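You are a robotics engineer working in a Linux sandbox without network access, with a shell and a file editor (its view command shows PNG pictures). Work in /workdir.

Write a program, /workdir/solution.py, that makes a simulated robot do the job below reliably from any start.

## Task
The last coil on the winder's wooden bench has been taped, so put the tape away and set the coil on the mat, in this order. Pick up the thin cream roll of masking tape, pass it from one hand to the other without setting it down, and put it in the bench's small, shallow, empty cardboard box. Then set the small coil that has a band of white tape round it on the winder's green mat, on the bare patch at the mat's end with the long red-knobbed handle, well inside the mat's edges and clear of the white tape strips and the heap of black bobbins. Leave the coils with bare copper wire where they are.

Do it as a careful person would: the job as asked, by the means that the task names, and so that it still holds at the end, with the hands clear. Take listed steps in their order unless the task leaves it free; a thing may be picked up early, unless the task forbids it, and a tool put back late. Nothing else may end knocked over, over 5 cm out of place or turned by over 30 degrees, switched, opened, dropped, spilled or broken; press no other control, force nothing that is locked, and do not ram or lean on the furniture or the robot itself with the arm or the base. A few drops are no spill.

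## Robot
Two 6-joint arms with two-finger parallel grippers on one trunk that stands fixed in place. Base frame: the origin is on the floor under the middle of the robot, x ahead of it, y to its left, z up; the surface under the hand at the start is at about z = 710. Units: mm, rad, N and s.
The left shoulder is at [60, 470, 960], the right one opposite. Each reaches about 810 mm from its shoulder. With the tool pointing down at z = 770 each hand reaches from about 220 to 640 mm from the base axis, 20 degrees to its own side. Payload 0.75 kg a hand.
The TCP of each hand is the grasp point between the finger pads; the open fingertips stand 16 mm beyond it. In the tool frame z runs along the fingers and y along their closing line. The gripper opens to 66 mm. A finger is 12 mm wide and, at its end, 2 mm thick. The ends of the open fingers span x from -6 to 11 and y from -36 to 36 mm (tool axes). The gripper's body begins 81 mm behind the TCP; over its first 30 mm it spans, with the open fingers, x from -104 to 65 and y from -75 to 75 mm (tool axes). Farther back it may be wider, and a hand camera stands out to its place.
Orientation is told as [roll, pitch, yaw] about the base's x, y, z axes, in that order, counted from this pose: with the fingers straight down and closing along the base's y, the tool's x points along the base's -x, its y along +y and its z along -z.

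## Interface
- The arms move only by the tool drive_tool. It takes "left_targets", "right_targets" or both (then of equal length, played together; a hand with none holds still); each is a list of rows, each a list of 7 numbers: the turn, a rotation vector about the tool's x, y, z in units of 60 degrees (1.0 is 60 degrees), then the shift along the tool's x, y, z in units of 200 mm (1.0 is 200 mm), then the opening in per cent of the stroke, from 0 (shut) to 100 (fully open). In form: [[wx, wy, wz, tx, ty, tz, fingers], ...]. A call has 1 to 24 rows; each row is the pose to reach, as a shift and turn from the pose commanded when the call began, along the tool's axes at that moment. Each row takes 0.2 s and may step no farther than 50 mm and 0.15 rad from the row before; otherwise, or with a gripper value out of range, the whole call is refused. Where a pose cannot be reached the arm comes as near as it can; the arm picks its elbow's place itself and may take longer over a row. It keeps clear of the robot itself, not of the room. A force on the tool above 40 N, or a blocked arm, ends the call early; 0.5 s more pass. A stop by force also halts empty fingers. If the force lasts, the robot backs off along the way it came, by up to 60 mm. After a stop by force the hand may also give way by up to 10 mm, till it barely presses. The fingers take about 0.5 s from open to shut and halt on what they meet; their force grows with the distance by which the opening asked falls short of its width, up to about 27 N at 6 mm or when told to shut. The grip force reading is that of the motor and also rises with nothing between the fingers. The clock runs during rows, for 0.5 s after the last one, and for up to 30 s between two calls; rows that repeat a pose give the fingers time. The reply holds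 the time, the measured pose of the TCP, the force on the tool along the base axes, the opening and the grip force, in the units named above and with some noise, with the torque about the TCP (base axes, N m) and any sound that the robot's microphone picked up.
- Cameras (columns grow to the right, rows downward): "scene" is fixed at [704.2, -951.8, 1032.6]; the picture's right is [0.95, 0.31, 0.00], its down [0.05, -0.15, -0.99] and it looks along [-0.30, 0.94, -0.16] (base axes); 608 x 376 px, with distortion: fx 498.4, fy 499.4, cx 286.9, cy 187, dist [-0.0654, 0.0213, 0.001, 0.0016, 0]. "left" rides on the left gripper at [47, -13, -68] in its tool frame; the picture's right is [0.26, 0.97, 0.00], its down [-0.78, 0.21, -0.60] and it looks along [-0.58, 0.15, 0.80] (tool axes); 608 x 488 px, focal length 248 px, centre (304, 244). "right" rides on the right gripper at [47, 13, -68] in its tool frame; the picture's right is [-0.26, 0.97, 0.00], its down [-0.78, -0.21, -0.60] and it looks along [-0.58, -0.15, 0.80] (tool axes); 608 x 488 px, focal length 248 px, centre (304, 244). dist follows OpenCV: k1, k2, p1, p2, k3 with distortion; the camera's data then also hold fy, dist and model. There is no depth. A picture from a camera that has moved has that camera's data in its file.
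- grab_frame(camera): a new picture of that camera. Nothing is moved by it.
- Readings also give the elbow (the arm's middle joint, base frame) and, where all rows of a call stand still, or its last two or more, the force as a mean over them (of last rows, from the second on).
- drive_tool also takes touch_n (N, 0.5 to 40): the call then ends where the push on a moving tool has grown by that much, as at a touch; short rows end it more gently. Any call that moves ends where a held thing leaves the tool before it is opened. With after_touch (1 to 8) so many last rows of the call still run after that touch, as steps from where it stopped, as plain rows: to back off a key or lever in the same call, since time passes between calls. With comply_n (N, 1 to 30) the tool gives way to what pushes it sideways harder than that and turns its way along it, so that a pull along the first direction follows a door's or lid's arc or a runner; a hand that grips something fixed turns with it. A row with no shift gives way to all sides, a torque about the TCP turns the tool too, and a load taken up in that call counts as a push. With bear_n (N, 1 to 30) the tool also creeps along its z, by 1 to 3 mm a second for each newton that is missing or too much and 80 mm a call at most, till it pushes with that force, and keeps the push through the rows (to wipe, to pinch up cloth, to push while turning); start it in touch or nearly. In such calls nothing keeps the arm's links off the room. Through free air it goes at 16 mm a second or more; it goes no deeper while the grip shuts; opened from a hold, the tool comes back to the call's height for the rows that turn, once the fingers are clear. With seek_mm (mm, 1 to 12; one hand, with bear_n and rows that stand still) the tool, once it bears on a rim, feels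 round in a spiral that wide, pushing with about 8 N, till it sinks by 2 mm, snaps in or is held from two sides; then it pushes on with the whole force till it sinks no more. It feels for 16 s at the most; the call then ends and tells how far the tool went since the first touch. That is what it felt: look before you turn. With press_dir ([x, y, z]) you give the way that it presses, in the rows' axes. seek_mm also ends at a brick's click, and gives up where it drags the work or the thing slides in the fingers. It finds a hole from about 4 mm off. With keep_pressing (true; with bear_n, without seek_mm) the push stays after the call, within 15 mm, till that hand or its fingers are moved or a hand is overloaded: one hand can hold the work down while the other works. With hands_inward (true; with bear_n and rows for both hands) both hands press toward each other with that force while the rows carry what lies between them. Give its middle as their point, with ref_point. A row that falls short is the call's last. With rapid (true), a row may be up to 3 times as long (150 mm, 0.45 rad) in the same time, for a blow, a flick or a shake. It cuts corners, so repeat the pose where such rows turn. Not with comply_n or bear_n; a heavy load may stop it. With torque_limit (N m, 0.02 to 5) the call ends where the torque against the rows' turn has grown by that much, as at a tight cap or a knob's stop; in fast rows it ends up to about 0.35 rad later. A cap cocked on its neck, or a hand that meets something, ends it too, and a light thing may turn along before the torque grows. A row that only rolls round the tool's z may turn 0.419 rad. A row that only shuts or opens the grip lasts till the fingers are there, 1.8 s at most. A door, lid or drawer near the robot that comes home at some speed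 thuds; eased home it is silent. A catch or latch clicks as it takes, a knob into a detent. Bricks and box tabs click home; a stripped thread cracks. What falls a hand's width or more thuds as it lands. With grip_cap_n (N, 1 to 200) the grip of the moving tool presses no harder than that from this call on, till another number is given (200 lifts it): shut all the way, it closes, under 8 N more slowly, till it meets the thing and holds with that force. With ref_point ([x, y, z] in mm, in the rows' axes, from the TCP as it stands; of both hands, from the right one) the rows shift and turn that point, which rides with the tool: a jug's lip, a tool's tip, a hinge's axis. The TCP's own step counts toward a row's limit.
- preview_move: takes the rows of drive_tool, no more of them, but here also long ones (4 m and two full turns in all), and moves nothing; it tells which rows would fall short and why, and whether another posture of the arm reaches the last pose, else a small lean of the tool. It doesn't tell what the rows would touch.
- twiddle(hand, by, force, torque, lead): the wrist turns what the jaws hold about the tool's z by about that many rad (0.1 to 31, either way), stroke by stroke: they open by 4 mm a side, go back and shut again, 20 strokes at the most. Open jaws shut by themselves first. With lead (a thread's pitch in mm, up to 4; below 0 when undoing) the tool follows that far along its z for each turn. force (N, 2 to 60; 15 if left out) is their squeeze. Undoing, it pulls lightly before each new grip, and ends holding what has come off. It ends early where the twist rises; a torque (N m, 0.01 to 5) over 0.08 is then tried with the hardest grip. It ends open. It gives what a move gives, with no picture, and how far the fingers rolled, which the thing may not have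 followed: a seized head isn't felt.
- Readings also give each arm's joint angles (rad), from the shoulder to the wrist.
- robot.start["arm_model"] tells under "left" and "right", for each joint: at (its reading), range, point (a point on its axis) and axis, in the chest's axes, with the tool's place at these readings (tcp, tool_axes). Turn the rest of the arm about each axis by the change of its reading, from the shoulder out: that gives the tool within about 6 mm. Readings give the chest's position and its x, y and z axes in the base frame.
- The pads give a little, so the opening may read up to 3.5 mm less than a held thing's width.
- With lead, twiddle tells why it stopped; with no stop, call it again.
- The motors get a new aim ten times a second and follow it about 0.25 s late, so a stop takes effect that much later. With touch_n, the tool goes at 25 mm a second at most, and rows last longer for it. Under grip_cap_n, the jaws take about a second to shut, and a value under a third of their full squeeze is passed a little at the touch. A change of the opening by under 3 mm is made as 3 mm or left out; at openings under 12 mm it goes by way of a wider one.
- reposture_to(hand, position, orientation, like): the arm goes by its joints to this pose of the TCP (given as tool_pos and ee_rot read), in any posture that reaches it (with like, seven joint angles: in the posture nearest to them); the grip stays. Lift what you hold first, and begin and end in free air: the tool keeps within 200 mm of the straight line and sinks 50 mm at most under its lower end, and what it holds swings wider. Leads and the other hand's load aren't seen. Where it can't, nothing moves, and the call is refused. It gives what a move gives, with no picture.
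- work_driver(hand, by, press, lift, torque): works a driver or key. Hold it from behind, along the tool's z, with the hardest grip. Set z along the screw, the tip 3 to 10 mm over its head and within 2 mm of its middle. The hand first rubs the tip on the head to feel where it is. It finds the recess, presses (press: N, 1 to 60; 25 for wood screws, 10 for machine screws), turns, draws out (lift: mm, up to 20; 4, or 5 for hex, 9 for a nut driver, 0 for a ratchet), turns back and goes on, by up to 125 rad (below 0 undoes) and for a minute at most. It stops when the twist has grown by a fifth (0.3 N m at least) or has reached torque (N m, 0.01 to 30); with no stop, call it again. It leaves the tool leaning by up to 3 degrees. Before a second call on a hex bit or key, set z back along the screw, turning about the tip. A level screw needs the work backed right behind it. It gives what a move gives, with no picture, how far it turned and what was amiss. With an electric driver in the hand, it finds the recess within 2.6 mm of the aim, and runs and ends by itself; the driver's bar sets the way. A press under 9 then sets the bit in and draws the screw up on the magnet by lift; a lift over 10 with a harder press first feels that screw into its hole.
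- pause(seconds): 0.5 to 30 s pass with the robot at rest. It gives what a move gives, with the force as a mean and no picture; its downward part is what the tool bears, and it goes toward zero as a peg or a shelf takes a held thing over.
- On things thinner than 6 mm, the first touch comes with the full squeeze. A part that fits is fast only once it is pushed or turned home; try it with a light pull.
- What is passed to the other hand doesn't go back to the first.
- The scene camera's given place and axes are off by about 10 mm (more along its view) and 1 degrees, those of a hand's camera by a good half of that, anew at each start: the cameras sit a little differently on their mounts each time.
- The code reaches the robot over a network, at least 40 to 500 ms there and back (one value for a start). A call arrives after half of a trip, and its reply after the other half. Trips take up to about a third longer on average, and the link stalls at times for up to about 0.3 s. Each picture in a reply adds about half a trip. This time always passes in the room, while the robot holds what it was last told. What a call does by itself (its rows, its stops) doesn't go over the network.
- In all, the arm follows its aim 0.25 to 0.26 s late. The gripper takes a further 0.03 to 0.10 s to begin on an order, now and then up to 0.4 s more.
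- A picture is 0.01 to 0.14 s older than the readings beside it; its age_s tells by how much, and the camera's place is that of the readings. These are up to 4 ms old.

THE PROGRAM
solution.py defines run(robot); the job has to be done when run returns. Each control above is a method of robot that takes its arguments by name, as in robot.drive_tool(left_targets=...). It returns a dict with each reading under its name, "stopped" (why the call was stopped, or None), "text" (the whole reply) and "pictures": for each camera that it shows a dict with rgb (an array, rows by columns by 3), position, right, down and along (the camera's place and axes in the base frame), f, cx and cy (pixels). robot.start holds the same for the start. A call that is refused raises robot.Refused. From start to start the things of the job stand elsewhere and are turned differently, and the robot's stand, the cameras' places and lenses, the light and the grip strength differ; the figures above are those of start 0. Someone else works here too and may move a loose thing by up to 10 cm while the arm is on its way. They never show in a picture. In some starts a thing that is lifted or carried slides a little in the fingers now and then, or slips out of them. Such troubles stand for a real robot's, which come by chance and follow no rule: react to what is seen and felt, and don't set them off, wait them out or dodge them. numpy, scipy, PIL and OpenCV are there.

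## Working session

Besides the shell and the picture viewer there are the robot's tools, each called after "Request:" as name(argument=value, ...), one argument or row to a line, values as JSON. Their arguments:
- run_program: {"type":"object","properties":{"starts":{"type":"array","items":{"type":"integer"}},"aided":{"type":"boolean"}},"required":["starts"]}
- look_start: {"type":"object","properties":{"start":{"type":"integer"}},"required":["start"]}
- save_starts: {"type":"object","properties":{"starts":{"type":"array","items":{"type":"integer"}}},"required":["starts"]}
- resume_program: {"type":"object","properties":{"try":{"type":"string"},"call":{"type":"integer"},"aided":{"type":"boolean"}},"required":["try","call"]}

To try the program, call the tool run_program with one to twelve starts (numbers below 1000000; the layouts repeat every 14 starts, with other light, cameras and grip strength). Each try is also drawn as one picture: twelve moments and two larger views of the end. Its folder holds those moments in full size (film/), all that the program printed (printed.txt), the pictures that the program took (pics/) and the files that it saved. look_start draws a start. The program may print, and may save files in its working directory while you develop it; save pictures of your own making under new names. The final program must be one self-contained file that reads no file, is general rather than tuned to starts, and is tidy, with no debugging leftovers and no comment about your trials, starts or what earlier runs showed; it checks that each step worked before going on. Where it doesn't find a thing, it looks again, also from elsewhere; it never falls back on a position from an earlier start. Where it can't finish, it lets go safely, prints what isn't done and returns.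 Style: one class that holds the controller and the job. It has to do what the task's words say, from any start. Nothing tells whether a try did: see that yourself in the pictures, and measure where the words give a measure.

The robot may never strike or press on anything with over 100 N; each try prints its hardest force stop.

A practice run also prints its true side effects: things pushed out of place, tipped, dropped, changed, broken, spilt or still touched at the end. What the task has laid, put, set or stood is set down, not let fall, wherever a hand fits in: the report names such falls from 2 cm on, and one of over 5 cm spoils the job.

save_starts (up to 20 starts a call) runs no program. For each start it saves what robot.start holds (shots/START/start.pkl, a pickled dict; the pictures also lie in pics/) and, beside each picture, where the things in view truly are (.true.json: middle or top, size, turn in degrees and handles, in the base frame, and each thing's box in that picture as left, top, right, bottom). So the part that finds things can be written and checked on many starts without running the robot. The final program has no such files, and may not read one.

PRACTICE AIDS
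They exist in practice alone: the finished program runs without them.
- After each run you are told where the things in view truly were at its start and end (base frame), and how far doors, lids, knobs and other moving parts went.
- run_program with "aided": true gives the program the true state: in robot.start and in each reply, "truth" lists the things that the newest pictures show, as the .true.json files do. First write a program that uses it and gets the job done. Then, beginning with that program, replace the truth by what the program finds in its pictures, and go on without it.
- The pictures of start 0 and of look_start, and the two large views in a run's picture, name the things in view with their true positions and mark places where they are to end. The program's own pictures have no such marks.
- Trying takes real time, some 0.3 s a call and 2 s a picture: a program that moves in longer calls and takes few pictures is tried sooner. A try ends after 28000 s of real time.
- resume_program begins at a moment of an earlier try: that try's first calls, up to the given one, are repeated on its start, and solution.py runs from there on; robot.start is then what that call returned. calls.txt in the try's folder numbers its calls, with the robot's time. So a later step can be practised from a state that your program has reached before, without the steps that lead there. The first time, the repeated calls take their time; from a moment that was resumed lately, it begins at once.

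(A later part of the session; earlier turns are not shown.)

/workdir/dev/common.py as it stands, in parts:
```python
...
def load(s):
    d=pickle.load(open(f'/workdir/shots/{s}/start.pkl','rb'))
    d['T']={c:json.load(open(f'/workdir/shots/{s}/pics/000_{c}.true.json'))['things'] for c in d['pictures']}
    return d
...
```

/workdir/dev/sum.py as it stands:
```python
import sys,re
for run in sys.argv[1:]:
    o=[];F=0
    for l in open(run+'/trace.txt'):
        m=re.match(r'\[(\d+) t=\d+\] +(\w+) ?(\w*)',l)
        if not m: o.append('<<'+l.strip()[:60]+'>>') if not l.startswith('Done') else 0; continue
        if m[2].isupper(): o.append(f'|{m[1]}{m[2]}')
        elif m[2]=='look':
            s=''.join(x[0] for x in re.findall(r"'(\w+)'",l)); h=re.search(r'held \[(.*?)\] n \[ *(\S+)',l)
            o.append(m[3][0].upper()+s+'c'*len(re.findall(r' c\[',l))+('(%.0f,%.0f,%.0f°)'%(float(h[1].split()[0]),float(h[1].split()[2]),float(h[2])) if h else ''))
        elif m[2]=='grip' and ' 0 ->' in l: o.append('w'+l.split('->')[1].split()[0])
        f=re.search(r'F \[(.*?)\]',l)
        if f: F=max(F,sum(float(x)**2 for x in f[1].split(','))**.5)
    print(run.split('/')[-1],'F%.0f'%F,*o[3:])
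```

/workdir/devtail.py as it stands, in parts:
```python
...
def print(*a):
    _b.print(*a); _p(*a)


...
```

Request:
run_program(
  starts=[1012,1403,2207,3301,4520,7777,12345,54321,100001,500013],
)

```text
start 1012: the program ran to its end; ended at 83 s after 33 calls; force stops 0; side effects: none; picture: runs/013_start1012/film.png
truly, at the start (base frame, mm): started masking tape roll middle [518.0, -40.0, 714.0], turned 99.0 degrees; empty packing box middle [318.0, -30.0, 745.0], turned 125.0 degrees; taped coil middle [392.0, -214.0, 719.0], turned 23.0 degrees; green mat top [605.0, -205.0, 800.0], turned -90.0 degrees; wound coil middle [648.0, -226.0, 937.0], turned -90.0 degrees; tape strip middle [557.0, 30.0, 800.0], turned -86.0 degrees; tape strip middle [557.0, 15.0, 800.0], turned -86.0 degrees; tape strip middle [559.0, 44.0, 800.0], turned -86.0 degrees; tape strip middle [559.0, 59.0, 800.0], turned -86.0 degrees; tape strip middle [559.0, 73.0, 800.0], turned -86.0 degrees; tape strip middle [560.0, 0.0, 800.0], turned -86.0 degrees; tape strip middle [557.0, 88.0, 800.0], turned -87.0 degrees; tape strip middle [559.0, -13.0, 800.0], turned -87.0 degrees; tape strip middle [558.0, 103.0, 800.0], turned -87.0 degrees; tape strip length middle [569.0, 31.0, 800.0], turned to -0.1 degrees (shut 0.0, open 110.0); tape strip middle [560.0, -29.0, 800.0], turned -87.0 degrees
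truly, at the end (base frame, mm): started masking tape roll middle [458.0, -309.0, 714.0], turned -3.0 degrees; empty packing box middle [318.0, -30.0, 745.0], turned 125.0 degrees; taped coil middle [392.0, -214.0, 719.0], turned 23.0 degrees; green mat top [605.0, -205.0, 800.0], turned -90.0 degrees; wound coil middle [648.0, -226.0, 937.0], turned -90.0 degrees; wound coil middle [648.0, 274.0, 937.0], turned -90.0 degrees; loosely wound reject coil middle [267.0, -320.0, 719.0], turned -90.0 degrees; tape strip middle [559.0, 220.0, 800.0], turned -86.0 degrees; tape strip middle [558.0, 206.0, 800.0], turned -86.0 degrees; tape strip middle [559.0, 191.0, 800.0], turned -86.0 degrees; tape strip length middle [570.0, 207.0, 800.0], turned to -0.1 degrees (shut 0.0, open 110.0); tape strip middle [559.0, 176.0, 800.0], turned -86.0 degrees; tape strip length middle [572.0, 192.0, 800.0], turned to -0.1 degrees (shut 0.0, open 110.0); tape strip length middle [582.0, 208.0, 800.0], turned to 0.1 degrees (shut 0.0, open 110.0); tape strip middle [557.0, 162.0, 800.0], turned -87.0 degrees; brown scrap box middle [553.0, 456.0, 780.0], turned -86.0 degrees
truly, parts that move: tape strip length turns from 0 (shut) to 110 (open) degrees: -0.1 at the start, -0.1 to -0.1 on the way, -0.1 at the end; tape strip length turns from 0 (shut) to 110 (open) degrees: -0.1 at the start, -0.1 to -0.1 on the way, -0.1 at the end; tape strip length turns from 0 (shut) to 110 (open) degrees: -0.1 at the start, -0.1 to -0.1 on the way, -0.1 at the end; turret clamp lever turns from 0 (shut) to 55 (open) degrees: -0 at the start, -0 to -0 on the way, -0 at the end; tape strip length turns from 0 (shut) to 110 (open) degrees: -0.1 at the start, -0.1 to -0.1 on the way, -0.1 at the end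; tape strip length turns from 0 (shut) to 110 (open) degrees: -0.1 at the start, -0.1 to -0.1 on the way, -0.1 at the end; tape strip length turns from 0 (shut) to 110 (open) degrees: -0.1 at the start, -0.1 to -0.1 on the way, -0.1 at the end; tape strip length turns from 0 (shut) to 110 (open) degrees: 0.1 at the start, 0.1 to 0.1 on the way, 0.1 at the end
Trouble: there is no free way to the next pose
Trouble: there is no free way to the next pose
Trouble: there is no free way to the next pose
Trouble: there is no free way to the next pose
Trouble: there is no free way to the next pose
Trouble: there is no free way to the next pose
Not done: the tape is not put away and the coil is not on the mat (there is no free way to the next pose).

start 1403: the program ran to its end; ended at 214 s after 83 calls; force stops 0; side effects: none; picture: runs/013_start1403/film.png
truly, at the start (base frame, mm): started masking tape roll middle [503.0, -29.0, 714.0], turned -144.0 degrees; empty packing box middle [307.0, 104.0, 745.0], turned 82.0 degrees; taped coil middle [325.0, -191.0, 719.0], turned -131.0 degrees; green mat top [605.0, -205.0, 800.0], turned -90.0 degrees; wound coil middle [648.0, -226.0, 937.0], turned -90.0 degrees; wound coil middle [648.0, -126.0, 937.0], turned -90.0 degrees; loosely wound reject coil middle [214.0, -320.0, 719.0], turned -90.0 degrees; wound coil middle [648.0, 74.0, 937.0], turned -90.0 degrees; tape strip middle [557.0, 30.0, 800.0], turned -86.0 degrees; wound coil middle [648.0, -26.0, 937.0], turned -90.0 degrees; empty bobbin middle [697.0, -230.0, 812.0], turned 4.0 degrees; wound coil middle [648.0, 174.0, 937.0], turned -90.0 degrees; empty bobbin middle [700.0, -205.0, 809.0], turned 90.0 degrees; empty bobbin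 middle [694.0, -178.0, 812.0], turned -91.0 degrees; empty bobbin middle [725.0, -247.0, 812.0], turned -179.0 degrees; empty bobbin middle [700.0, -154.0, 812.0], turned -11.0 degrees
truly, at the end (base frame, mm): started masking tape roll middle [311.0, 115.0, 718.0], turned 41.0 degrees; empty packing box middle [307.0, 104.0, 745.0], turned 82.0 degrees; taped coil middle [595.0, -222.0, 809.0], turned -31.0 degrees; green mat top [605.0, -205.0, 800.0], turned -90.0 degrees; wound coil middle [648.0, 274.0, 937.0], turned -90.0 degrees; wound coil middle [648.0, -226.0, 937.0], turned -90.0 degrees; tape strip middle [558.0, 206.0, 800.0], turned -86.0 degrees; tape strip middle [559.0, 191.0, 800.0], turned -86.0 degrees; tape strip middle [559.0, 176.0, 800.0], turned -86.0 degrees; turret clamp lever middle [672.0, 370.0, 914.0], turned to -0.0 degrees (shut 0.0, open 55.0); tape strip middle [557.0, 162.0, 800.0], turned -87.0 degrees; brown scrap box middle [553.0, 456.0, 780.0], turned -86.0 degrees; wound coil middle [648.0, 174.0, 937.0], turned -90.0 degrees; broken bobbin middle [500.0, 420.0, 723.0], turned -90.0 degrees; tape strip middle [558.0, 147.0, 800.0], turned -87.0 degrees; loosely wound reject coil middle [214.0, -320.0, 719.0], turned -90.0 degrees
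truly, parts that move: turret clamp lever turns from 0 (shut) to 55 (open) degrees: -0 at the start, -0 to -0 on the way, -0 at the end; tape strip end turns from 0 (shut) to 110 (open) degrees: -0 at the start, -0 to -0 on the way, 0 at the end; green start button slides from 0 (shut) to 4 (open) mm: -0 at the start, -0 to -0 on the way, -0 at the end; red stop button slides from 0 (shut) to 4 (open) mm: -0 at the start, -0 to -0 on the way, -0 at the end; yellow reset button slides from 0 (shut) to 4 (open) mm: -0 at the start, -0 to -0 on the way, -0 at the end; tape strip length turns from 0 (shut) to 110 (open) degrees: -0.1 at the start, -0.1 to -0.1 on the way, -0.1 at the end; tape strip length turns from 0 (shut) to 110 (open) degrees: 0.1 at the start, 0.1 to 0.1 on the way, 0.1 at the end; tape strip length turns from 0 (shut) to 110 (open) degrees: 0 at the start, 0 to 0 on the way, 0 at the end
Done: the tape is in the box and the taped coil is on the mat.

start 2207: the program ran to its end; ended at 252 s after 96 calls; force stops 0; side effects: none; picture: runs/013_start2207/film.png
truly, at the start (base frame, mm): started masking tape roll middle [481.0, -97.0, 714.0], turned 1.0 degrees; empty packing box middle [285.0, -76.0, 745.0], turned 113.0 degrees; taped coil middle [248.0, -242.0, 719.0], turned 49.0 degrees; green mat top [605.0, -255.0, 800.0], turned -90.0 degrees; tape strip middle [557.0, -20.0, 800.0], turned -86.0 degrees; tape strip middle [559.0, -6.0, 800.0], turned -86.0 degrees; tape strip middle [557.0, -35.0, 800.0], turned -86.0 degrees; tape strip middle [559.0, 9.0, 800.0], turned -86.0 degrees; tape strip middle [559.0, 23.0, 800.0], turned -86.0 degrees; tape strip middle [557.0, 38.0, 800.0], turned -87.0 degrees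; tape strip middle [560.0, -50.0, 800.0], turned -86.0 degrees; tape strip middle [559.0, -63.0, 800.0], turned -87.0 degrees; tape strip middle [558.0, 53.0, 800.0], turned -87.0 degrees; tape strip length middle [569.0, -19.0, 800.0], turned to -0.1 degrees (shut 0.0, open 110.0); tape strip middle [560.0, -79.0, 800.0], turned -87.0 degrees; tape strip length middle [571.0, -5.0, 800.0], turned to -0.1 degrees (shut 0.0, open 110.0)
truly, at the end (base frame, mm): started masking tape roll middle [291.0, -80.0, 718.0], turned 140.0 degrees; empty packing box middle [285.0, -76.0, 745.0], turned 113.0 degrees; taped coil middle [596.0, -274.0, 809.0], turned -120.0 degrees; green mat top [605.0, -255.0, 800.0], turned -90.0 degrees; wound coil middle [648.0, -276.0, 937.0], turned -90.0 degrees; brown scrap box middle [553.0, 406.0, 780.0], turned -86.0 degrees; wound coil middle [648.0, 224.0, 937.0], turned -90.0 degrees; tape strip middle [557.0, -175.0, 800.0], turned -85.0 degrees; wound coil middle [648.0, -176.0, 937.0], turned -90.0 degrees; loosely wound reject coil middle [216.0, -370.0, 719.0], turned -90.0 degrees; tape strip middle [558.0, -153.0, 800.0], turned -85.0 degrees; tape strip length middle [582.0, -173.0, 800.0], turned to 0.1 degrees (shut 0.0, open 110.0); tape strip middle [559.0, 141.0, 800.0], turned -86.0 degrees; tape strip length middle [593.0, -172.0, 800.0], turned to 0.0 degrees (shut 0.0, open 110.0); tape strip middle [559.0, 126.0, 800.0], turned -86.0 degrees; tape strip length middle [605.0, -171.0, 800.0], turned to -0.1 degrees (shut 0.0, open 110.0)
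truly, parts that move: tape strip length turns from 0 (shut) to 110 (open) degrees: -0.1 at the start, -0.1 to -0.1 on the way, -0.1 at the end; tape strip length turns from 0 (shut) to 110 (open) degrees: -0.1 at the start, -0.1 to -0.1 on the way, -0.1 at the end; turret clamp lever turns from 0 (shut) to 55 (open) degrees: -0 at the start, -0 to -0 on the way, -0 at the end; tape strip length turns from 0 (shut) to 110 (open) degrees: -0.1 at the start, -0.1 to -0.1 on the way, -0.1 at the end; tape strip length turns from 0 (shut) to 110 (open) degrees: -0.1 at the start, -0.1 to -0.1 on the way, -0.1 at the end; tape strip length turns from 0 (shut) to 110 (open) degrees: 0.1 at the start, 0.1 to 0.1 on the way, 0.1 at the end; tape strip length turns from 0 (shut) to 110 (open) degrees: -0.1 at the start, -0.1 to -0.1 on the way, -0.1 at the end; emergency stop knob slides from 0 (shut) to 7 (open) mm: 0 at the start, 0 to 0 on the way, 0 at the end
Done: the tape is in the box and the taped coil is on the mat.

start 3301: the program ran to its end; ended at 224 s after 85 calls; force stops 0; side effects: none; picture: runs/013_start3301/film.png
truly, at the start (base frame, mm): started masking tape roll middle [412.0, -226.0, 714.0], turned -159.0 degrees; empty packing box middle [283.0, -32.0, 745.0], turned -108.0 degrees; taped coil middle [318.0, -228.0, 719.0], turned -157.0 degrees; green mat top [605.0, -255.0, 800.0], turned -90.0 degrees; wound coil middle [648.0, -276.0, 937.0], turned -90.0 degrees; tape strip middle [557.0, -20.0, 800.0], turned -86.0 degrees; tape strip middle [557.0, -35.0, 800.0], turned -86.0 degrees; tape strip middle [559.0, -6.0, 800.0], turned -86.0 degrees; tape strip middle [560.0, -49.0, 800.0], turned -86.0 degrees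; wound coil middle [648.0, -176.0, 937.0], turned -90.0 degrees; tape strip middle [559.0, -63.0, 800.0], turned -87.0 degrees; tape strip middle [560.0, -78.0, 800.0], turned -87.0 degrees; tape strip length middle [569.0, -19.0, 800.0], turned to -0.1 degrees (shut 0.0, open 110.0); tape strip length middle [570.0, -34.0, 800.0], turned to -0.1 degrees (shut 0.0, open 110.0); tape strip length middle [571.0, -5.0, 800.0], turned to -0.1 degrees (shut 0.0, open 110.0); tape strip length middle [571.0, 10.0, 800.0], turned to -0.1 degrees (shut 0.0, open 110.0)
truly, at the end (base frame, mm): started masking tape roll middle [281.0, -42.0, 718.0], turned 159.0 degrees; empty packing box middle [283.0, -32.0, 745.0], turned -108.0 degrees; taped coil middle [593.0, -263.0, 809.0], turned 60.0 degrees; green mat top [605.0, -255.0, 800.0], turned -90.0 degrees; wound coil middle [648.0, -276.0, 937.0], turned -90.0 degrees; wound coil middle [648.0, 224.0, 937.0], turned -90.0 degrees; brown scrap box middle [553.0, 406.0, 780.0], turned -86.0 degrees; loosely wound reject coil middle [227.0, -370.0, 719.0], turned -90.0 degrees; tape strip length middle [570.0, -174.0, 800.0], turned to -0.1 degrees (shut 0.0, open 110.0); wound coil middle [648.0, -176.0, 937.0], turned -90.0 degrees; tape strip middle [558.0, -153.0, 800.0], turned -85.0 degrees; tape strip length middle [582.0, -173.0, 800.0], turned to 0.1 degrees (shut 0.0, open 110.0); tape strip length middle [570.0, -152.0, 800.0], turned to -0.1 degrees (shut 0.0, open 110.0); tape strip length middle [594.0, -172.0, 800.0], turned to 0.0 degrees (shut 0.0, open 110.0); tape strip length middle [605.0, -171.0, 800.0], turned to -0.1 degrees (shut 0.0, open 110.0); wound coil middle [648.0, 124.0, 937.0], turned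 -90.0 degrees
truly, parts that move: tape strip length turns from 0 (shut) to 110 (open) degrees: -0.1 at the start, -0.1 to -0.1 on the way, -0.1 at the end; tape strip length turns from 0 (shut) to 110 (open) degrees: -0.1 at the start, -0.1 to -0.1 on the way, -0.1 at the end; tape strip length turns from 0 (shut) to 110 (open) degrees: -0.1 at the start, -0.1 to -0.1 on the way, -0.1 at the end; tape strip length turns from 0 (shut) to 110 (open) degrees: -0.1 at the start, -0.1 to -0.1 on the way, -0.1 at the end; red stop button slides from 0 (shut) to 4 (open) mm: -0 at the start, -0 to -0 on the way, -0 at the end; green start button slides from 0 (shut) to 4 (open) mm: -0 at the start, -0 to -0 on the way, -0 at the end; emergency stop knob slides from 0 (shut) to 7 (open) mm: 0 at the start, 0 to 0 on the way, 0 at the end; yellow reset button slides from 0 (shut) to 4 (open) mm: -0 at the start, -0 to -0 on the way, -0 at the end
Done: the tape is in the box and the taped coil is on the mat.

start 4520: the program ran to its end; ended at 206 s after 81 calls; force stops 0; side effects: none; picture: runs/013_start4520/film.png
truly, at the start (base frame, mm): started masking tape roll middle [406.0, -151.0, 714.0], turned 44.0 degrees; empty packing box middle [310.0, 126.0, 745.0], turned -151.0 degrees; taped coil middle [360.0, -252.0, 719.0], turned 73.0 degrees; green mat top [605.0, -255.0, 800.0], turned -90.0 degrees; tape strip middle [557.0, 38.0, 800.0], turned -87.0 degrees; tape strip middle [559.0, 9.0, 800.0], turned -86.0 degrees; tape strip middle [559.0, 23.0, 800.0], turned -86.0 degrees; tape strip middle [559.0, -6.0, 800.0], turned -86.0 degrees; tape strip middle [557.0, -20.0, 800.0], turned -86.0 degrees; tape strip middle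 [558.0, 53.0, 800.0], turned -87.0 degrees; tape strip middle [557.0, -35.0, 800.0], turned -86.0 degrees; tape strip middle [560.0, 67.0, 800.0], turned -87.0 degrees; tape strip middle [556.0, 82.0, 800.0], turned -87.0 degrees; tape strip length middle [569.0, 39.0, 800.0], turned to -0.1 degrees (shut 0.0, open 110.0); tape strip length middle [571.0, 24.0, 800.0], turned to -0.1 degrees (shut 0.0, open 110.0); tape strip length middle [571.0, 9.0, 800.0], turned to -0.1 degrees (shut 0.0, open 110.0)
truly, at the end (base frame, mm): started masking tape roll middle [315.0, 132.0, 718.0], turned -53.0 degrees; empty packing box middle [310.0, 126.0, 745.0], turned -151.0 degrees; taped coil middle [594.0, -268.0, 809.0], turned 148.0 degrees; green mat top [605.0, -255.0, 800.0], turned -90.0 degrees; tape strip middle [557.0, 213.0, 800.0], turned -86.0 degrees; wound coil middle [648.0, -276.0, 937.0], turned -90.0 degrees; wound coil middle [648.0, 224.0, 937.0], turned -90.0 degrees; tape strip middle [559.0, 199.0, 800.0], turned -86.0 degrees; tape strip length middle [569.0, 214.0, 800.0], turned to -0.1 degrees (shut 0.0, open 110.0); brown scrap box middle [553.0, 406.0, 780.0], turned -86.0 degrees; tape strip middle [560.0, 184.0, 800.0], turned -86.0 degrees; loosely wound reject coil middle [260.0, -370.0, 719.0], turned -90.0 degrees; tape strip length middle [571.0, 200.0, 800.0], turned to -0.1 degrees (shut 0.0, open 110.0); tape strip length middle [581.0, 215.0, 800.0], turned to 0.1 degrees (shut 0.0, open 110.0); tape strip middle [559.0, 170.0, 800.0], turned -86.0 degrees; turret clamp lever middle [672.0, 320.0, 914.0], turned to -0.0 degrees (shut 0.0, open 55.0)
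truly, parts that move: tape strip length turns from 0 (shut) to 110 (open) degrees: -0.1 at the start, -0.1 to -0.1 on the way, -0.1 at the end; tape strip length turns from 0 (shut) to 110 (open) degrees: -0.1 at the start, -0.1 to -0.1 on the way, -0.1 at the end; tape strip length turns from 0 (shut) to 110 (open) degrees: -0.1 at the start, -0.1 to -0.1 on the way, -0.1 at the end; turret clamp lever turns from 0 (shut) to 55 (open) degrees: -0 at the start, -0 to -0 on the way, -0 at the end; tape strip length turns from 0 (shut) to 110 (open) degrees: -0.1 at the start, -0.1 to -0.1 on the way, -0.1 at the end; tape strip length turns from 0 (shut) to 110 (open) degrees: 0.1 at the start, 0.1 to 0.1 on the way, 0.1 at the end; tape strip length turns from 0 (shut) to 110 (open) degrees: -0.1 at the start, -0.1 to -0.1 on the way, -0.1 at the end; tape strip length turns from 0 (shut) to 110 (open) degrees: -0.1 at the start, -0.1 to -0.1 on the way, -0.1 at the end
Done: the tape is in the box and the taped coil is on the mat.

start 7777: the program ran to its end; ended at 227 s after 84 calls; force stops 0; side effects: none; picture: runs/013_start7777/film.png
truly, at the start (base frame, mm): started masking tape roll middle [503.0, -91.0, 714.0], turned -75.0 degrees; empty packing box middle [295.0, -11.0, 745.0], turned 156.0 degrees; taped coil middle [477.0, -187.0, 719.0], turned 167.0 degrees; green mat top [605.0, -205.0, 800.0], turned -90.0 degrees; tape strip middle [557.0, 88.0, 800.0], turned -87.0 degrees; tape strip middle [559.0, 73.0, 800.0], turned -86.0 degrees; tape strip middle [559.0, 59.0, 800.0], turned -86.0 degrees; tape strip middle [558.0, 103.0, 800.0], turned -87.0 degrees; tape strip middle [559.0, 44.0, 800.0], turned -86.0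 degrees; tape strip middle [557.0, 30.0, 800.0], turned -86.0 degrees; tape strip middle [556.0, 132.0, 800.0], turned -87.0 degrees; tape strip middle [557.0, 15.0, 800.0], turned -86.0 degrees; tape strip middle [560.0, 117.0, 800.0], turned -87.0 degrees; wound coil middle [648.0, -226.0, 937.0], turned -90.0 degrees; tape strip length middle [569.0, 89.0, 800.0], turned to -0.1 degrees (shut 0.0, open 110.0); tape strip middle [558.0, 147.0, 800.0], turned -87.0 degrees
truly, at the end (base frame, mm): started masking tape roll middle [306.0, -14.0, 718.0], turned -156.0 degrees; empty packing box middle [295.0, -11.0, 745.0], turned 156.0 degrees; taped coil middle [598.0, -214.0, 809.0], turned 143.0 degrees; green mat top [605.0, -205.0, 800.0], turned -90.0 degrees; loosely wound reject coil middle [372.0, -320.0, 719.0], turned -90.0 degrees; wound coil middle [648.0, 274.0, 937.0], turned -90.0 degrees; wound coil middle [648.0, -226.0, 937.0], turned -90.0 degrees; brown scrap box middle [553.0, 456.0, 780.0], turned -86.0 degrees; wound coil middle [648.0, 174.0, 937.0], turned -90.0 degrees; tape strip middle [557.0, -125.0, 800.0], turned -85.0 degrees; wound coil middle [648.0, -126.0, 937.0], turned -90.0 degrees; tape strip length middle [570.0, -124.0, 800.0], turned to -0.1 degrees (shut 0.0, open 110.0); tape strip middle [558.0, -103.0, 800.0], turned -85.0 degrees; tape strip length middle [582.0, -123.0, 800.0], turned to 0.1 degrees (shut 0.0, open 110.0); tape strip length middle [570.0, -102.0, 800.0], turned to -0.1 degrees (shut 0.0, open 110.0); tape strip length middle [593.0, -122.0, 800.0], turned to 0.0 degrees (shut 0.0, open 110.0)
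truly, parts that move: tape strip length turns from 0 (shut) to 110 (open) degrees: -0.1 at the start, -0.1 to -0.1 on the way, -0.1 at the end; tape strip length turns from 0 (shut) to 110 (open) degrees: -0.1 at the start, -0.1 to -0.1 on the way, -0.1 at the end; tape strip length turns from 0 (shut) to 110 (open) degrees: -0.1 at the start, -0.1 to -0.1 on the way, -0.1 at the end; turret clamp lever turns from 0 (shut) to 55 (open) degrees: -0 at the start, -0 to -0 on the way, -0 at the end; tape strip length turns from 0 (shut) to 110 (open) degrees: -0.1 at the start, -0.1 to -0.1 on the way, -0.1 at the end; tape strip length turns from 0 (shut) to 110 (open) degrees: -0.1 at the start, -0.1 to -0.1 on the way, -0.1 at the end; tape strip length turns from 0 (shut) to 110 (open) degrees: 0.1 at the start, 0.1 to 0.1 on the way, 0.1 at the end; tape strip length turns from 0 (shut) to 110 (open) degrees: 0.1 at the start, 0.1 to 0.1 on the way, 0.1 at the end
Done: the tape is in the box and the taped coil is on the mat.

start 12345: the program ran to its end; ended at 235 s after 92 calls; force stops 0; side effects: none; picture: runs/013_start12345/film.png
truly, at the start (base frame, mm): started masking tape roll middle [412.0, -226.0, 714.0], turned -159.0 degrees; empty packing box middle [283.0, -32.0, 745.0], turned -108.0 degrees; taped coil middle [318.0, -228.0, 719.0], turned -157.0 degrees; green mat top [605.0, -255.0, 800.0], turned -90.0 degrees; tape strip middle [557.0, -35.0, 800.0], turned -86.0 degrees; tape strip middle [560.0, -50.0, 800.0], turned -86.0 degrees; tape strip middle [560.0, -79.0, 800.0], turned -87.0 degrees; tape strip length middle [584.0, -48.0, 800.0], turned to 0.1 degrees (shut 0.0, open 110.0); tape strip middle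 [558.0, -153.0, 800.0], turned -85.0 degrees; wound coil middle [648.0, -276.0, 937.0], turned -90.0 degrees; tape strip length middle [570.0, -174.0, 800.0], turned to -0.1 degrees (shut 0.0, open 110.0); loosely wound reject coil middle [227.0, -370.0, 719.0], turned -90.0 degrees; tape strip length middle [582.0, -151.0, 800.0], turned to 0.1 degrees (shut 0.0, open 110.0); wound coil middle [648.0, -76.0, 937.0], turned -90.0 degrees; wound coil middle [648.0, 24.0, 937.0], turned -90.0 degrees; tape strip length middle [582.0, -173.0, 800.0], turned to 0.1 degrees (shut 0.0, open 110.0)
truly, at the end (base frame, mm): started masking tape roll middle [279.0, -41.0, 718.0], turned 158.0 degrees; empty packing box middle [283.0, -32.0, 745.0], turned -108.0 degrees; taped coil middle [594.0, -267.0, 809.0], turned 61.0 degrees; green mat top [605.0, -255.0, 800.0], turned -90.0 degrees; wound coil middle [648.0, -276.0, 937.0], turned -90.0 degrees; brown scrap box middle [553.0, 406.0, 780.0], turned -86.0 degrees; loosely wound reject coil middle [227.0, -370.0, 719.0], turned -90.0 degrees; tape strip length middle [570.0, -174.0, 800.0], turned to -0.1 degrees (shut 0.0, open 110.0); wound coil middle [648.0, -176.0, 937.0], turned -90.0 degrees; tape strip middle [558.0, -153.0, 800.0], turned -85.0 degrees; tape strip middle [559.0, 141.0, 800.0], turned -86.0 degrees; tape strip length middle [582.0, -173.0, 800.0], turned to 0.1 degrees (shut 0.0, open 110.0); tape strip length middle [582.0, 158.0, 800.0], turned to 0.1 degrees (shut 0.0, open 110.0); tape strip length middle [572.0, 142.0, 800.0], turned to -0.1 degrees (shut 0.0, open 110.0); tape strip length middle [595.0, 173.0, 800.0], turned to 0.0 degrees (shut 0.0, open 110.0); tape strip middle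 [559.0, 126.0, 800.0], turned -86.0 degrees
truly, parts that move: tape strip length turns from 0 (shut) to 110 (open) degrees: 0.1 at the start, 0.1 to 0.1 on the way, 0.1 at the end; tape strip length turns from 0 (shut) to 110 (open) degrees: -0.1 at the start, -0.1 to -0.1 on the way, -0.1 at the end; tape strip length turns from 0 (shut) to 110 (open) degrees: 0.1 at the start, 0.1 to 0.1 on the way, 0.1 at the end; tape strip length turns from 0 (shut) to 110 (open) degrees: 0.1 at the start, 0.1 to 0.1 on the way, 0.1 at the end; red stop button slides from 0 (shut) to 4 (open) mm: -0 at the start, -0 to -0 on the way, -0 at the end; yellow reset button slides from 0 (shut) to 4 (open) mm: -0 at the start, -0 to -0 on the way, -0 at the end; tape strip end turns from 0 (shut) to 110 (open) degrees: 71.7 at the start, 0 to 71.7 on the way, 0 at the end; tape strip length turns from 0 (shut) to 110 (open) degrees: -0.1 at the start, -0.1 to -0.1 on the way, -0.1 at the end
Done: the tape is in the box and the taped coil is on the mat.

start 54321: the program ran to its end; ended at 214 s after 85 calls; force stops 0; side effects: none; picture: runs/013_start54321/film.png
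truly, at the start (base frame, mm): started masking tape roll middle [558.0, -154.0, 714.0], turned 64.0 degrees; empty packing box middle [372.0, 112.0, 745.0], turned 98.0 degrees; taped coil middle [512.0, -253.0, 719.0], turned -85.0 degrees; green mat top [655.0, -255.0, 800.0], turned -90.0 degrees; tape strip middle [606.0, 82.0, 800.0], turned -87.0 degrees; tape strip middle [608.0, 97.0, 800.0], turned -87.0 degrees; tape strip middle [607.0, 112.0, 800.0], turned -87.0 degrees; tape strip middle [607.0, 38.0, 800.0], turned -87.0 degrees; tape strip middle [609.0, 126.0, 800.0], turned -86.0 degrees; tape strip middle [609.0, 141.0, 800.0], turned -86.0 degrees; tape strip middle [608.0, 156.0, 800.0], turned -86.0 degrees; tape strip length middle [620.0, 98.0, 800.0], turned to -0.1 degrees (shut 0.0, open 110.0); tape strip length middle [619.0, 113.0, 800.0], turned to -0.1 degrees (shut 0.0, open 110.0); tape strip middle [609.0, -6.0, 800.0], turned -86.0 degrees; tape strip middle [607.0, -20.0, 800.0], turned -86.0 degrees; tape strip middle [609.0, 170.0, 800.0], turned -86.0 degrees
truly, at the end (base frame, mm): started masking tape roll middle [372.0, 125.0, 718.0], turned 170.0 degrees; empty packing box middle [372.0, 112.0, 745.0], turned 98.0 degrees; taped coil middle [643.0, -279.0, 809.0], turned -35.0 degrees; green mat top [655.0, -255.0, 800.0], turned -90.0 degrees; loosely wound reject coil middle [477.0, -370.0, 719.0], turned -90.0 degrees; tape strip middle [607.0, 213.0, 800.0], turned -86.0 degrees; tape strip middle [609.0, 199.0, 800.0], turned -86.0 degrees; brown scrap box middle [603.0, 406.0, 780.0], turned -86.0 degrees; tape strip length middle [619.0, 214.0, 800.0], turned to -0.1 degrees (shut 0.0, open 110.0); wound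 coil middle [698.0, -276.0, 937.0], turned -90.0 degrees; tape strip middle [610.0, 184.0, 800.0], turned -86.0 degrees; tape strip length middle [621.0, 200.0, 800.0], turned to -0.1 degrees (shut 0.0, open 110.0); wound coil middle [698.0, 224.0, 937.0], turned -90.0 degrees; tape strip length middle [631.0, 215.0, 800.0], turned to 0.1 degrees (shut 0.0, open 110.0); tape strip middle [609.0, 170.0, 800.0], turned -86.0 degrees; tape strip length middle [622.0, 185.0, 800.0], turned to -0.1 degrees (shut 0.0, open 110.0)
truly, parts that move: tape strip length turns from 0 (shut) to 110 (open) degrees: -0.1 at the start, -0.1 to -0.1 on the way, -0.1 at the end; tape strip length turns from 0 (shut) to 110 (open) degrees: -0.1 at the start, -0.1 to -0.1 on the way, -0.1 at the end; tape strip length turns from 0 (shut) to 110 (open) degrees: -0.1 at the start, -0.1 to -0.1 on the way, -0.1 at the end; tape strip length turns from 0 (shut) to 110 (open) degrees: -0.1 at the start, -0.1 to -0.1 on the way, -0.1 at the end; tape strip length turns from 0 (shut) to 110 (open) degrees: 0.1 at the start, 0.1 to 0.1 on the way, 0.1 at the end; tape strip length turns from 0 (shut) to 110 (open) degrees: -0.1 at the start, -0.1 to -0.1 on the way, -0.1 at the end; tape strip length turns from 0 (shut) to 110 (open) degrees: 0.1 at the start, 0.1 to 0.1 on the way, 0.1 at the end; tape strip length turns from 0 (shut) to 110 (open) degrees: -0.1 at the start, -0.1 to -0.1 on the way, -0.1 at the end
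Done: the tape is in the box and the taped coil is on the mat.

start 100001: the program ran to its end; ended at 260 s after 102 calls; force stops 0; side effects: none; picture: runs/013_start100001/film.png
truly, at the start (base frame, mm): started masking tape roll middle [467.0, 40.0, 714.0], turned 122.0 degrees; empty packing box middle [296.0, -41.0, 745.0], turned -96.0 degrees; taped coil middle [275.0, -212.0, 719.0], turned -65.0 degrees; green mat top [605.0, -205.0, 800.0], turned -90.0 degrees; wound coil middle [648.0, -226.0, 937.0], turned -90.0 degrees; loosely wound reject coil middle [253.0, -320.0, 719.0], turned -90.0 degrees; wound coil middle [648.0, -126.0, 937.0], turned -90.0 degrees; tape strip middle [559.0, 44.0, 800.0], turned -86.0 degrees; wound coil middle [648.0, 74.0, 937.0], turned -90.0 degrees; tape strip middle [560.0, 0.0, 800.0], turned -86.0 degrees; tape strip middle [559.0, -13.0, 800.0], turned -87.0 degrees; wound coil middle [648.0, 174.0, 937.0], turned -90.0 degrees; wound coil middle [648.0, -26.0, 937.0], turned -90.0 degrees; wound coil middle [648.0, 274.0, 937.0], turned -90.0 degrees
truly, at the end (base frame, mm): started masking tape roll middle [294.0, -51.0, 718.0], turned 148.0 degrees; empty packing box middle [296.0, -41.0, 745.0], turned -96.0 degrees; taped coil middle [594.0, -221.0, 809.0], turned 149.0 degrees; green mat top [605.0, -205.0, 800.0], turned -90.0 degrees; wound coil middle [648.0, 274.0, 937.0], turned -90.0 degrees; wound coil middle [648.0, -226.0, 937.0], turned -90.0 degrees; loosely wound reject coil middle [253.0, -320.0, 719.0], turned -90.0 degrees; wound coil middle [648.0, 174.0, 937.0], turned -90.0 degrees; turret clamp lever middle [672.0, 370.0, 914.0], turned to -0.0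 degrees (shut 0.0, open 55.0); brown scrap box middle [553.0, 456.0, 780.0], turned -86.0 degrees; tape strip middle [560.0, 117.0, 800.0], turned -87.0 degrees; wound coil middle [648.0, -126.0, 937.0], turned -90.0 degrees; red stop button middle [691.0, 470.0, 933.0], slid to -0.0 (shut 0.0, open 4.0); wound coil middle [648.0, 74.0, 937.0], turned -90.0 degrees; yellow reset button middle [680.0, 513.0, 935.0], slid to -0.0 (shut 0.0, open 4.0); emergency stop knob middle [660.0, 554.0, 946.0], slid to 0.0 (shut 0.0, open 7.0)
truly, parts that move: turret clamp lever turns from 0 (shut) to 55 (open) degrees: -0 at the start, -0 to -0 on the way, -0 at the end; green start button slides from 0 (shut) to 4 (open) mm: -0 at the start, -0 to -0 on the way, -0 at the end; red stop button slides from 0 (shut) to 4 (open) mm: -0 at the start, -0 to -0 on the way, -0 at the end; yellow reset button slides from 0 (shut) to 4 (open) mm: -0 at the start, -0 to -0 on the way, -0 at the end; emergency stop knob slides from 0 (shut) to 7 (open) mm: 0 at the start, 0 to 0 on the way, 0 at the end; tape strip length turns from 0 (shut) to 110 (open) degrees: -0.1 at the start, -0.1 to -0.1 on the way, -0.1 at the end; tape strip length turns from 0 (shut) to 110 (open) degrees: -0.1 at the start, -0.1 to -0.1 on the way, -0.1 at the end; tape strip length turns from 0 (shut) to 110 (open) degrees: 0.1 at the start, 0.1 to 0.1 on the way, 0.1 at the end
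Trouble: the left hand was stopped: stopped in row 18 (left hand): the held thing left the tool; the commanded pose is now the measured one
Done: the tape is in the box and the taped coil is on the mat.

start 500013: the program ran to its end; ended at 238 s after 83 calls; force stops 0; side effects: none; picture: runs/013_start500013/film.png
truly, at the start (base frame, mm): started masking tape roll middle [503.0, -29.0, 714.0], turned -144.0 degrees; empty packing box middle [307.0, 104.0, 745.0], turned 82.0 degrees; taped coil middle [325.0, -191.0, 719.0], turned -131.0 degrees; green mat top [605.0, -205.0, 800.0], turned -90.0 degrees; wound coil middle [648.0, -226.0, 937.0], turned -90.0 degrees; tape strip middle [557.0, 88.0, 800.0], turned -87.0 degrees; tape strip middle [559.0, 73.0, 800.0], turned -86.0 degrees; tape strip middle [559.0, 59.0, 800.0], turned -86.0 degrees; tape strip middle [559.0, 44.0, 800.0], turned -86.0 degrees; tape strip middle [557.0, 30.0, 800.0], turned -86.0 degrees; tape strip middle [558.0, 103.0, 800.0], turned -87.0 degrees; tape strip middle [557.0, 15.0, 800.0], turned -86.0 degrees; tape strip middle [556.0, 132.0, 800.0], turned -87.0 degrees; tape strip middle [560.0, 117.0, 800.0], turned -87.0 degrees; tape strip length middle [569.0, 89.0, 800.0], turned to -0.1 degrees (shut 0.0, open 110.0); tape strip length middle [571.0, 74.0, 800.0], turned to -0.1 degrees (shut 0.0, open 110.0)
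truly, at the end (base frame, mm): started masking tape roll middle [314.0, 113.0, 718.0], turned 41.0 degrees; empty packing box middle [307.0, 104.0, 745.0], turned 82.0 degrees; taped coil middle [594.0, -220.0, 809.0], turned -32.0 degrees; green mat top [605.0, -205.0, 800.0], turned -90.0 degrees; tape strip middle [557.0, 263.0, 800.0], turned -86.0 degrees; tape strip middle [559.0, 249.0, 800.0], turned -86.0 degrees; wound coil middle [648.0, 274.0, 937.0], turned -90.0 degrees; tape strip length middle [569.0, 264.0, 800.0], turned to -0.1 degrees (shut 0.0, open 110.0); tape strip middle [560.0, 234.0, 800.0], turned -86.0 degrees; tape strip length middle [571.0, 250.0, 800.0], turned to -0.1 degrees (shut 0.0, open 110.0); tape strip middle [559.0, 220.0, 800.0], turned -86.0 degrees; wound coil middle [648.0, -226.0, 937.0], turned -90.0 degrees; tape strip length middle [581.0, 265.0, 800.0], turned to 0.1 degrees (shut 0.0, open 110.0); tape strip length middle [572.0, 235.0, 800.0], turned to -0.1 degrees (shut 0.0, open 110.0); tape strip middle [558.0, 206.0, 800.0], turned -86.0 degrees; tape strip length middle [583.0, 250.0, 800.0], turned to 0.1 degrees (shut 0.0, open 110.0)
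truly, parts that move: tape strip length turns from 0 (shut) to 110 (open) degrees: -0.1 at the start, -0.1 to -0.1 on the way, -0.1 at the end; tape strip length turns from 0 (shut) to 110 (open) degrees: -0.1 at the start, -0.1 to -0.1 on the way, -0.1 at the end; tape strip length turns from 0 (shut) to 110 (open) degrees: -0.1 at the start, -0.1 to -0.1 on the way, -0.1 at the end; tape strip length turns from 0 (shut) to 110 (open) degrees: -0.1 at the start, -0.1 to -0.1 on the way, -0.1 at the end; tape strip length turns from 0 (shut) to 110 (open) degrees: 0.1 at the start, 0.1 to 0.1 on the way, 0.1 at the end; tape strip length turns from 0 (shut) to 110 (open) degrees: -0.1 at the start, -0.1 to -0.1 on the way, -0.1 at the end; tape strip length turns from 0 (shut) to 110 (open) degrees: 0.1 at the start, 0.1 to 0.1 on the way, 0.1 at the end; tape strip length turns from 0 (shut) to 110 (open) degrees: -0.1 at the start, -0.1 to -0.1 on the way, -0.1 at the end
Done: the tape is in the box and the taped coil is on the mat.
```

```bash
cd /workdir && python - <<'E'
import pickle,glob,json,collections
D=collections.defaultdict(list)
for f in sorted(glob.glob('runs/01[012]_*/log.pkl')):
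    start,log,snaps=pickle.load(open(f,'rb')); my=None
    L=[(0,0,start)]+log
    for n,k,r in L:
        for x in r.get('truth') or []:
            if x['name']=='green mat': my=x['top'][1]-95
    for i,(n,k,r) in enumerate(L):
        if n in (0,'grab_frame'):
            for x in r.get('truth') or []:
                if 'strip end' in x['name']: D[round(x['pivot'][1]-my)].append(f"{f.split('/')[1][9:]}@{i}:{x['now']:.0f}")
for y in sorted(D): print(y,*D[y][:14])
E
python dev/sum.py runs/013_*
```

```text
180 0@75:0 1@74:0 2@76:0 12@67:0 13@33:0 13@35:0 13@59:0 13@69:0 13@76:0 13@82:0 13@87:0 13@115:0 13@139:0 17@70:0
202 2@56:16 2@59:16 2@61:16 2@76:16 13@69:16 5@64:16 5@71:16 6@72:16 8@69:16 15@76:16 16@79:16 18@91:16 19@67:16 23@82:16
203 1@74:16 11@75:16 22@81:16 25@34:16 25@46:16 25@53:16 25@55:16 25@64:16 25@86:16
275 8@33:45 8@35:45 15@33:45 15@35:45 22@68:45 27@47:45
291 8@33:-0 15@33:-0 15@35:-0
320 23@32:49
335 0@0:-0 9@31:-0 23@32:-0
349 11@44:62 9@31:62 9@48:62 15@35:62 21@29:62 21@32:62 21@34:62 21@46:62 21@48:62 21@54:62 23@32:62 25@55:62
363 9@31:-0 15@33:-0 15@35:-0 23@32:-0
377 15@33:-0
392 9@46:53
420 0@0:72 16@6:72
421 9@46:72
466 9@59:62 31@51:62
511 13@102:30
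525 13@102:-0
539 13@102:9
553 13@102:23
567 13@102:-0
013_start100001 F23 Rbmcc Rbmrc L Lbmrc |12PICK_ROLL Lr Lr Lr w5.4 Lr(4,9,0°) |26PASS_ROLL <<Trouble: the left hand was stopped: stopped in row 18 (left >> |28RECOVER |30SEARCH Rbmrcc |34PICK_ROLL Lr Lr Lr w6.1 Lr(2,8,-13°) |47PASS_ROLL Rbr(1,10,-8°) Rr(1,10,-8°) Rr(1,10,-7°) w5.8 |64LAY_ROLL Rbr(2,7,-0°) Rbr(2,7,-1°) Rbrcc Rbmr |78PICK_COIL |78INSPECT Rcc Rc Rc w21.4 |89SET_COIL R |100RECOVER <<cpu 15 s>>
013_start1012 F18 Rbmc Rbmrc Lc Lbmrc |13PICK_ROLL Rr Rr Rr w5.4 Rr(4,10,-1°) |27PASS_ROLL <<Trouble: there is no free way to the next pose>> |27RECOVER |27PASS_ROLL <<Trouble: there is no free way to the next pose>> |27RECOVER |27PASS_ROLL <<Trouble: there is no free way to the next pose>> |27RECOVER |27PASS_ROLL <<Trouble: there is no free way to the next pose>> |27RECOVER |27PASS_ROLL <<Trouble: there is no free way to the next pose>> |27RECOVER |27PASS_ROLL <<Trouble: there is no free way to the next pose>> <<Not done: the tape is not put away and the coil is not on th>> |27RECOVER <<cpu 8 s>>
013_start12345 F19 Rmrcc Rbmrc L Lbm |15PICK_ROLL Rr Rr Rr w5.5 Rr(2,8,-1°) |28PASS_ROLL Lbr(2,7,2°) Lbr(3,7,-0°) Lbr(2,6,-1°) w5.3 |45LAY_ROLL Lr(4,2,1°) |48SEARCH Lr(4,1,-0°) Lbr(4,1,-0°) Lbr(4,2,-0°) Lr(4,2,-0°) Lbr Rmc |67PICK_COIL |67INSPECT Rc Rc Rc w23.1 |79SET_COIL R |90RECOVER <<cpu 12 s>>
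013_start1403 F18 Rmcc Rmrc Lb Lbmr |12PICK_ROLL Rr Rr Rr w5.4 Rr(3,11,-22°) |25PASS_ROLL Lr(4,10,-24°) Lr(3,9,-21°) Lr(3,9,-21°) w5.7 |45LAY_ROLL Lbr(4,10,-5°) Lbr(3,10,-5°) Lbr Rmc |60PICK_COIL |60INSPECT Rc Rc Rc w22.7 |71SET_COIL R |81RECOVER <<cpu 11 s>>
013_start2207 F24 Rbmcc Rbmr L Lmr |14PICK_ROLL Rr Rr Rr w5.9 Rr(3,8,-3°) |28PASS_ROLL Lbrc(3,8,1°) Lr(3,7,-2°) Lr(2,6,-2°) w5.3 |46LAY_ROLL Lr(3,2,-4°) |49SEARCH Lr(3,2,-4°) Lr(3,2,-5°) Lr(3,2,-5°) Lbr(4,9,-7°) Lbr(5,13,-6°) Lr(5,12,-6°) Lbr Rmr |73PICK_COIL |73INSPECT Rccc Rcc Rc w22.8 |84SET_COIL R |94RECOVER <<cpu 13 s>>
013_start3301 F22 Rmrcc Rbmrc L Lbm |15PICK_ROLL Rr Rr Rr w5.5 Rr(3,7,-1°) |28PASS_ROLL Lbr(2,8,3°) Lbr(2,8,2°) Lbr(2,6,-0°) w5.8 |45LAY_ROLL Lbr(4,2,-0°) Lr(4,2,-1°) Lbr Rbmc |60PICK_COIL |60INSPECT Rc Rc Rc w23.5 |72SET_COIL R |83RECOVER <<cpu 11 s>>
013_start4520 F15 Rmrcc Rmrc Lb Lbm |14PICK_ROLL Rr Rr Rr w6.5 Rr(5,7,0°) |27PASS_ROLL Lmr(4,7,2°) Lr(4,7,1°) Lr(4,7,2°) w6.2 |44LAY_ROLL Lbr(3,5,2°) Lbr(3,5,2°) Lbr Rmc |59PICK_COIL |59INSPECT Rc Rc Rc w21.4 |70SET_COIL R |79RECOVER <<cpu 11 s>>
013_start500013 F17 Rmcc Rmrc Lb Lbmr |13PICK_ROLL Rr Rr Rrc w5.4 Rr(4,10,-23°) |26PASS_ROLL Lbrc(3,9,-23°) Lbr(3,8,-22°) Lr(3,8,-22°) w5.1 |45LAY_ROLL Lbr(3,4,-0°) Lbr(3,4,-1°) Lbr Rmc |60PICK_COIL |60INSPECT Rc Rc Rc w21.1 |71SET_COIL R |81RECOVER <<cpu 12 s>>
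013_start54321 F18 Rmcc Rmrc Lb Lbmrc |14PICK_ROLL Rr Rr Rr w6.3 Rr(2,8,-13°) |27PASS_ROLL Lrcc(2,8,-14°) Lrc(2,8,-13°) Lr(2,8,-13°) w5.7 |47LAY_ROLL Lbr(3,3,2°) Lbr(3,4,2°) Lbr Rmc |62PICK_COIL |62INSPECT Rcc Rc Rc w21.6 |74SET_COIL R |83RECOVER <<cpu 11 s>>
013_start7777 F20 Rmcc Rbmrcc L Lbm |12PICK_ROLL Rr Rr Rrc w5.5 Rr(3,8,-13°) |25PASS_ROLL Lbr(2,7,-13°) Lbr(2,5,-13°) Lr(2,5,-11°) w5.8 |44LAY_ROLL Lbr(4,4,0°) Lbr(4,4,0°) Lbrc Rbmrc |61PICK_COIL |61INSPECT Rc Rc Rc w22.5 |73SET_COIL Rm |82RECOVER <<cpu 12 s>>
```

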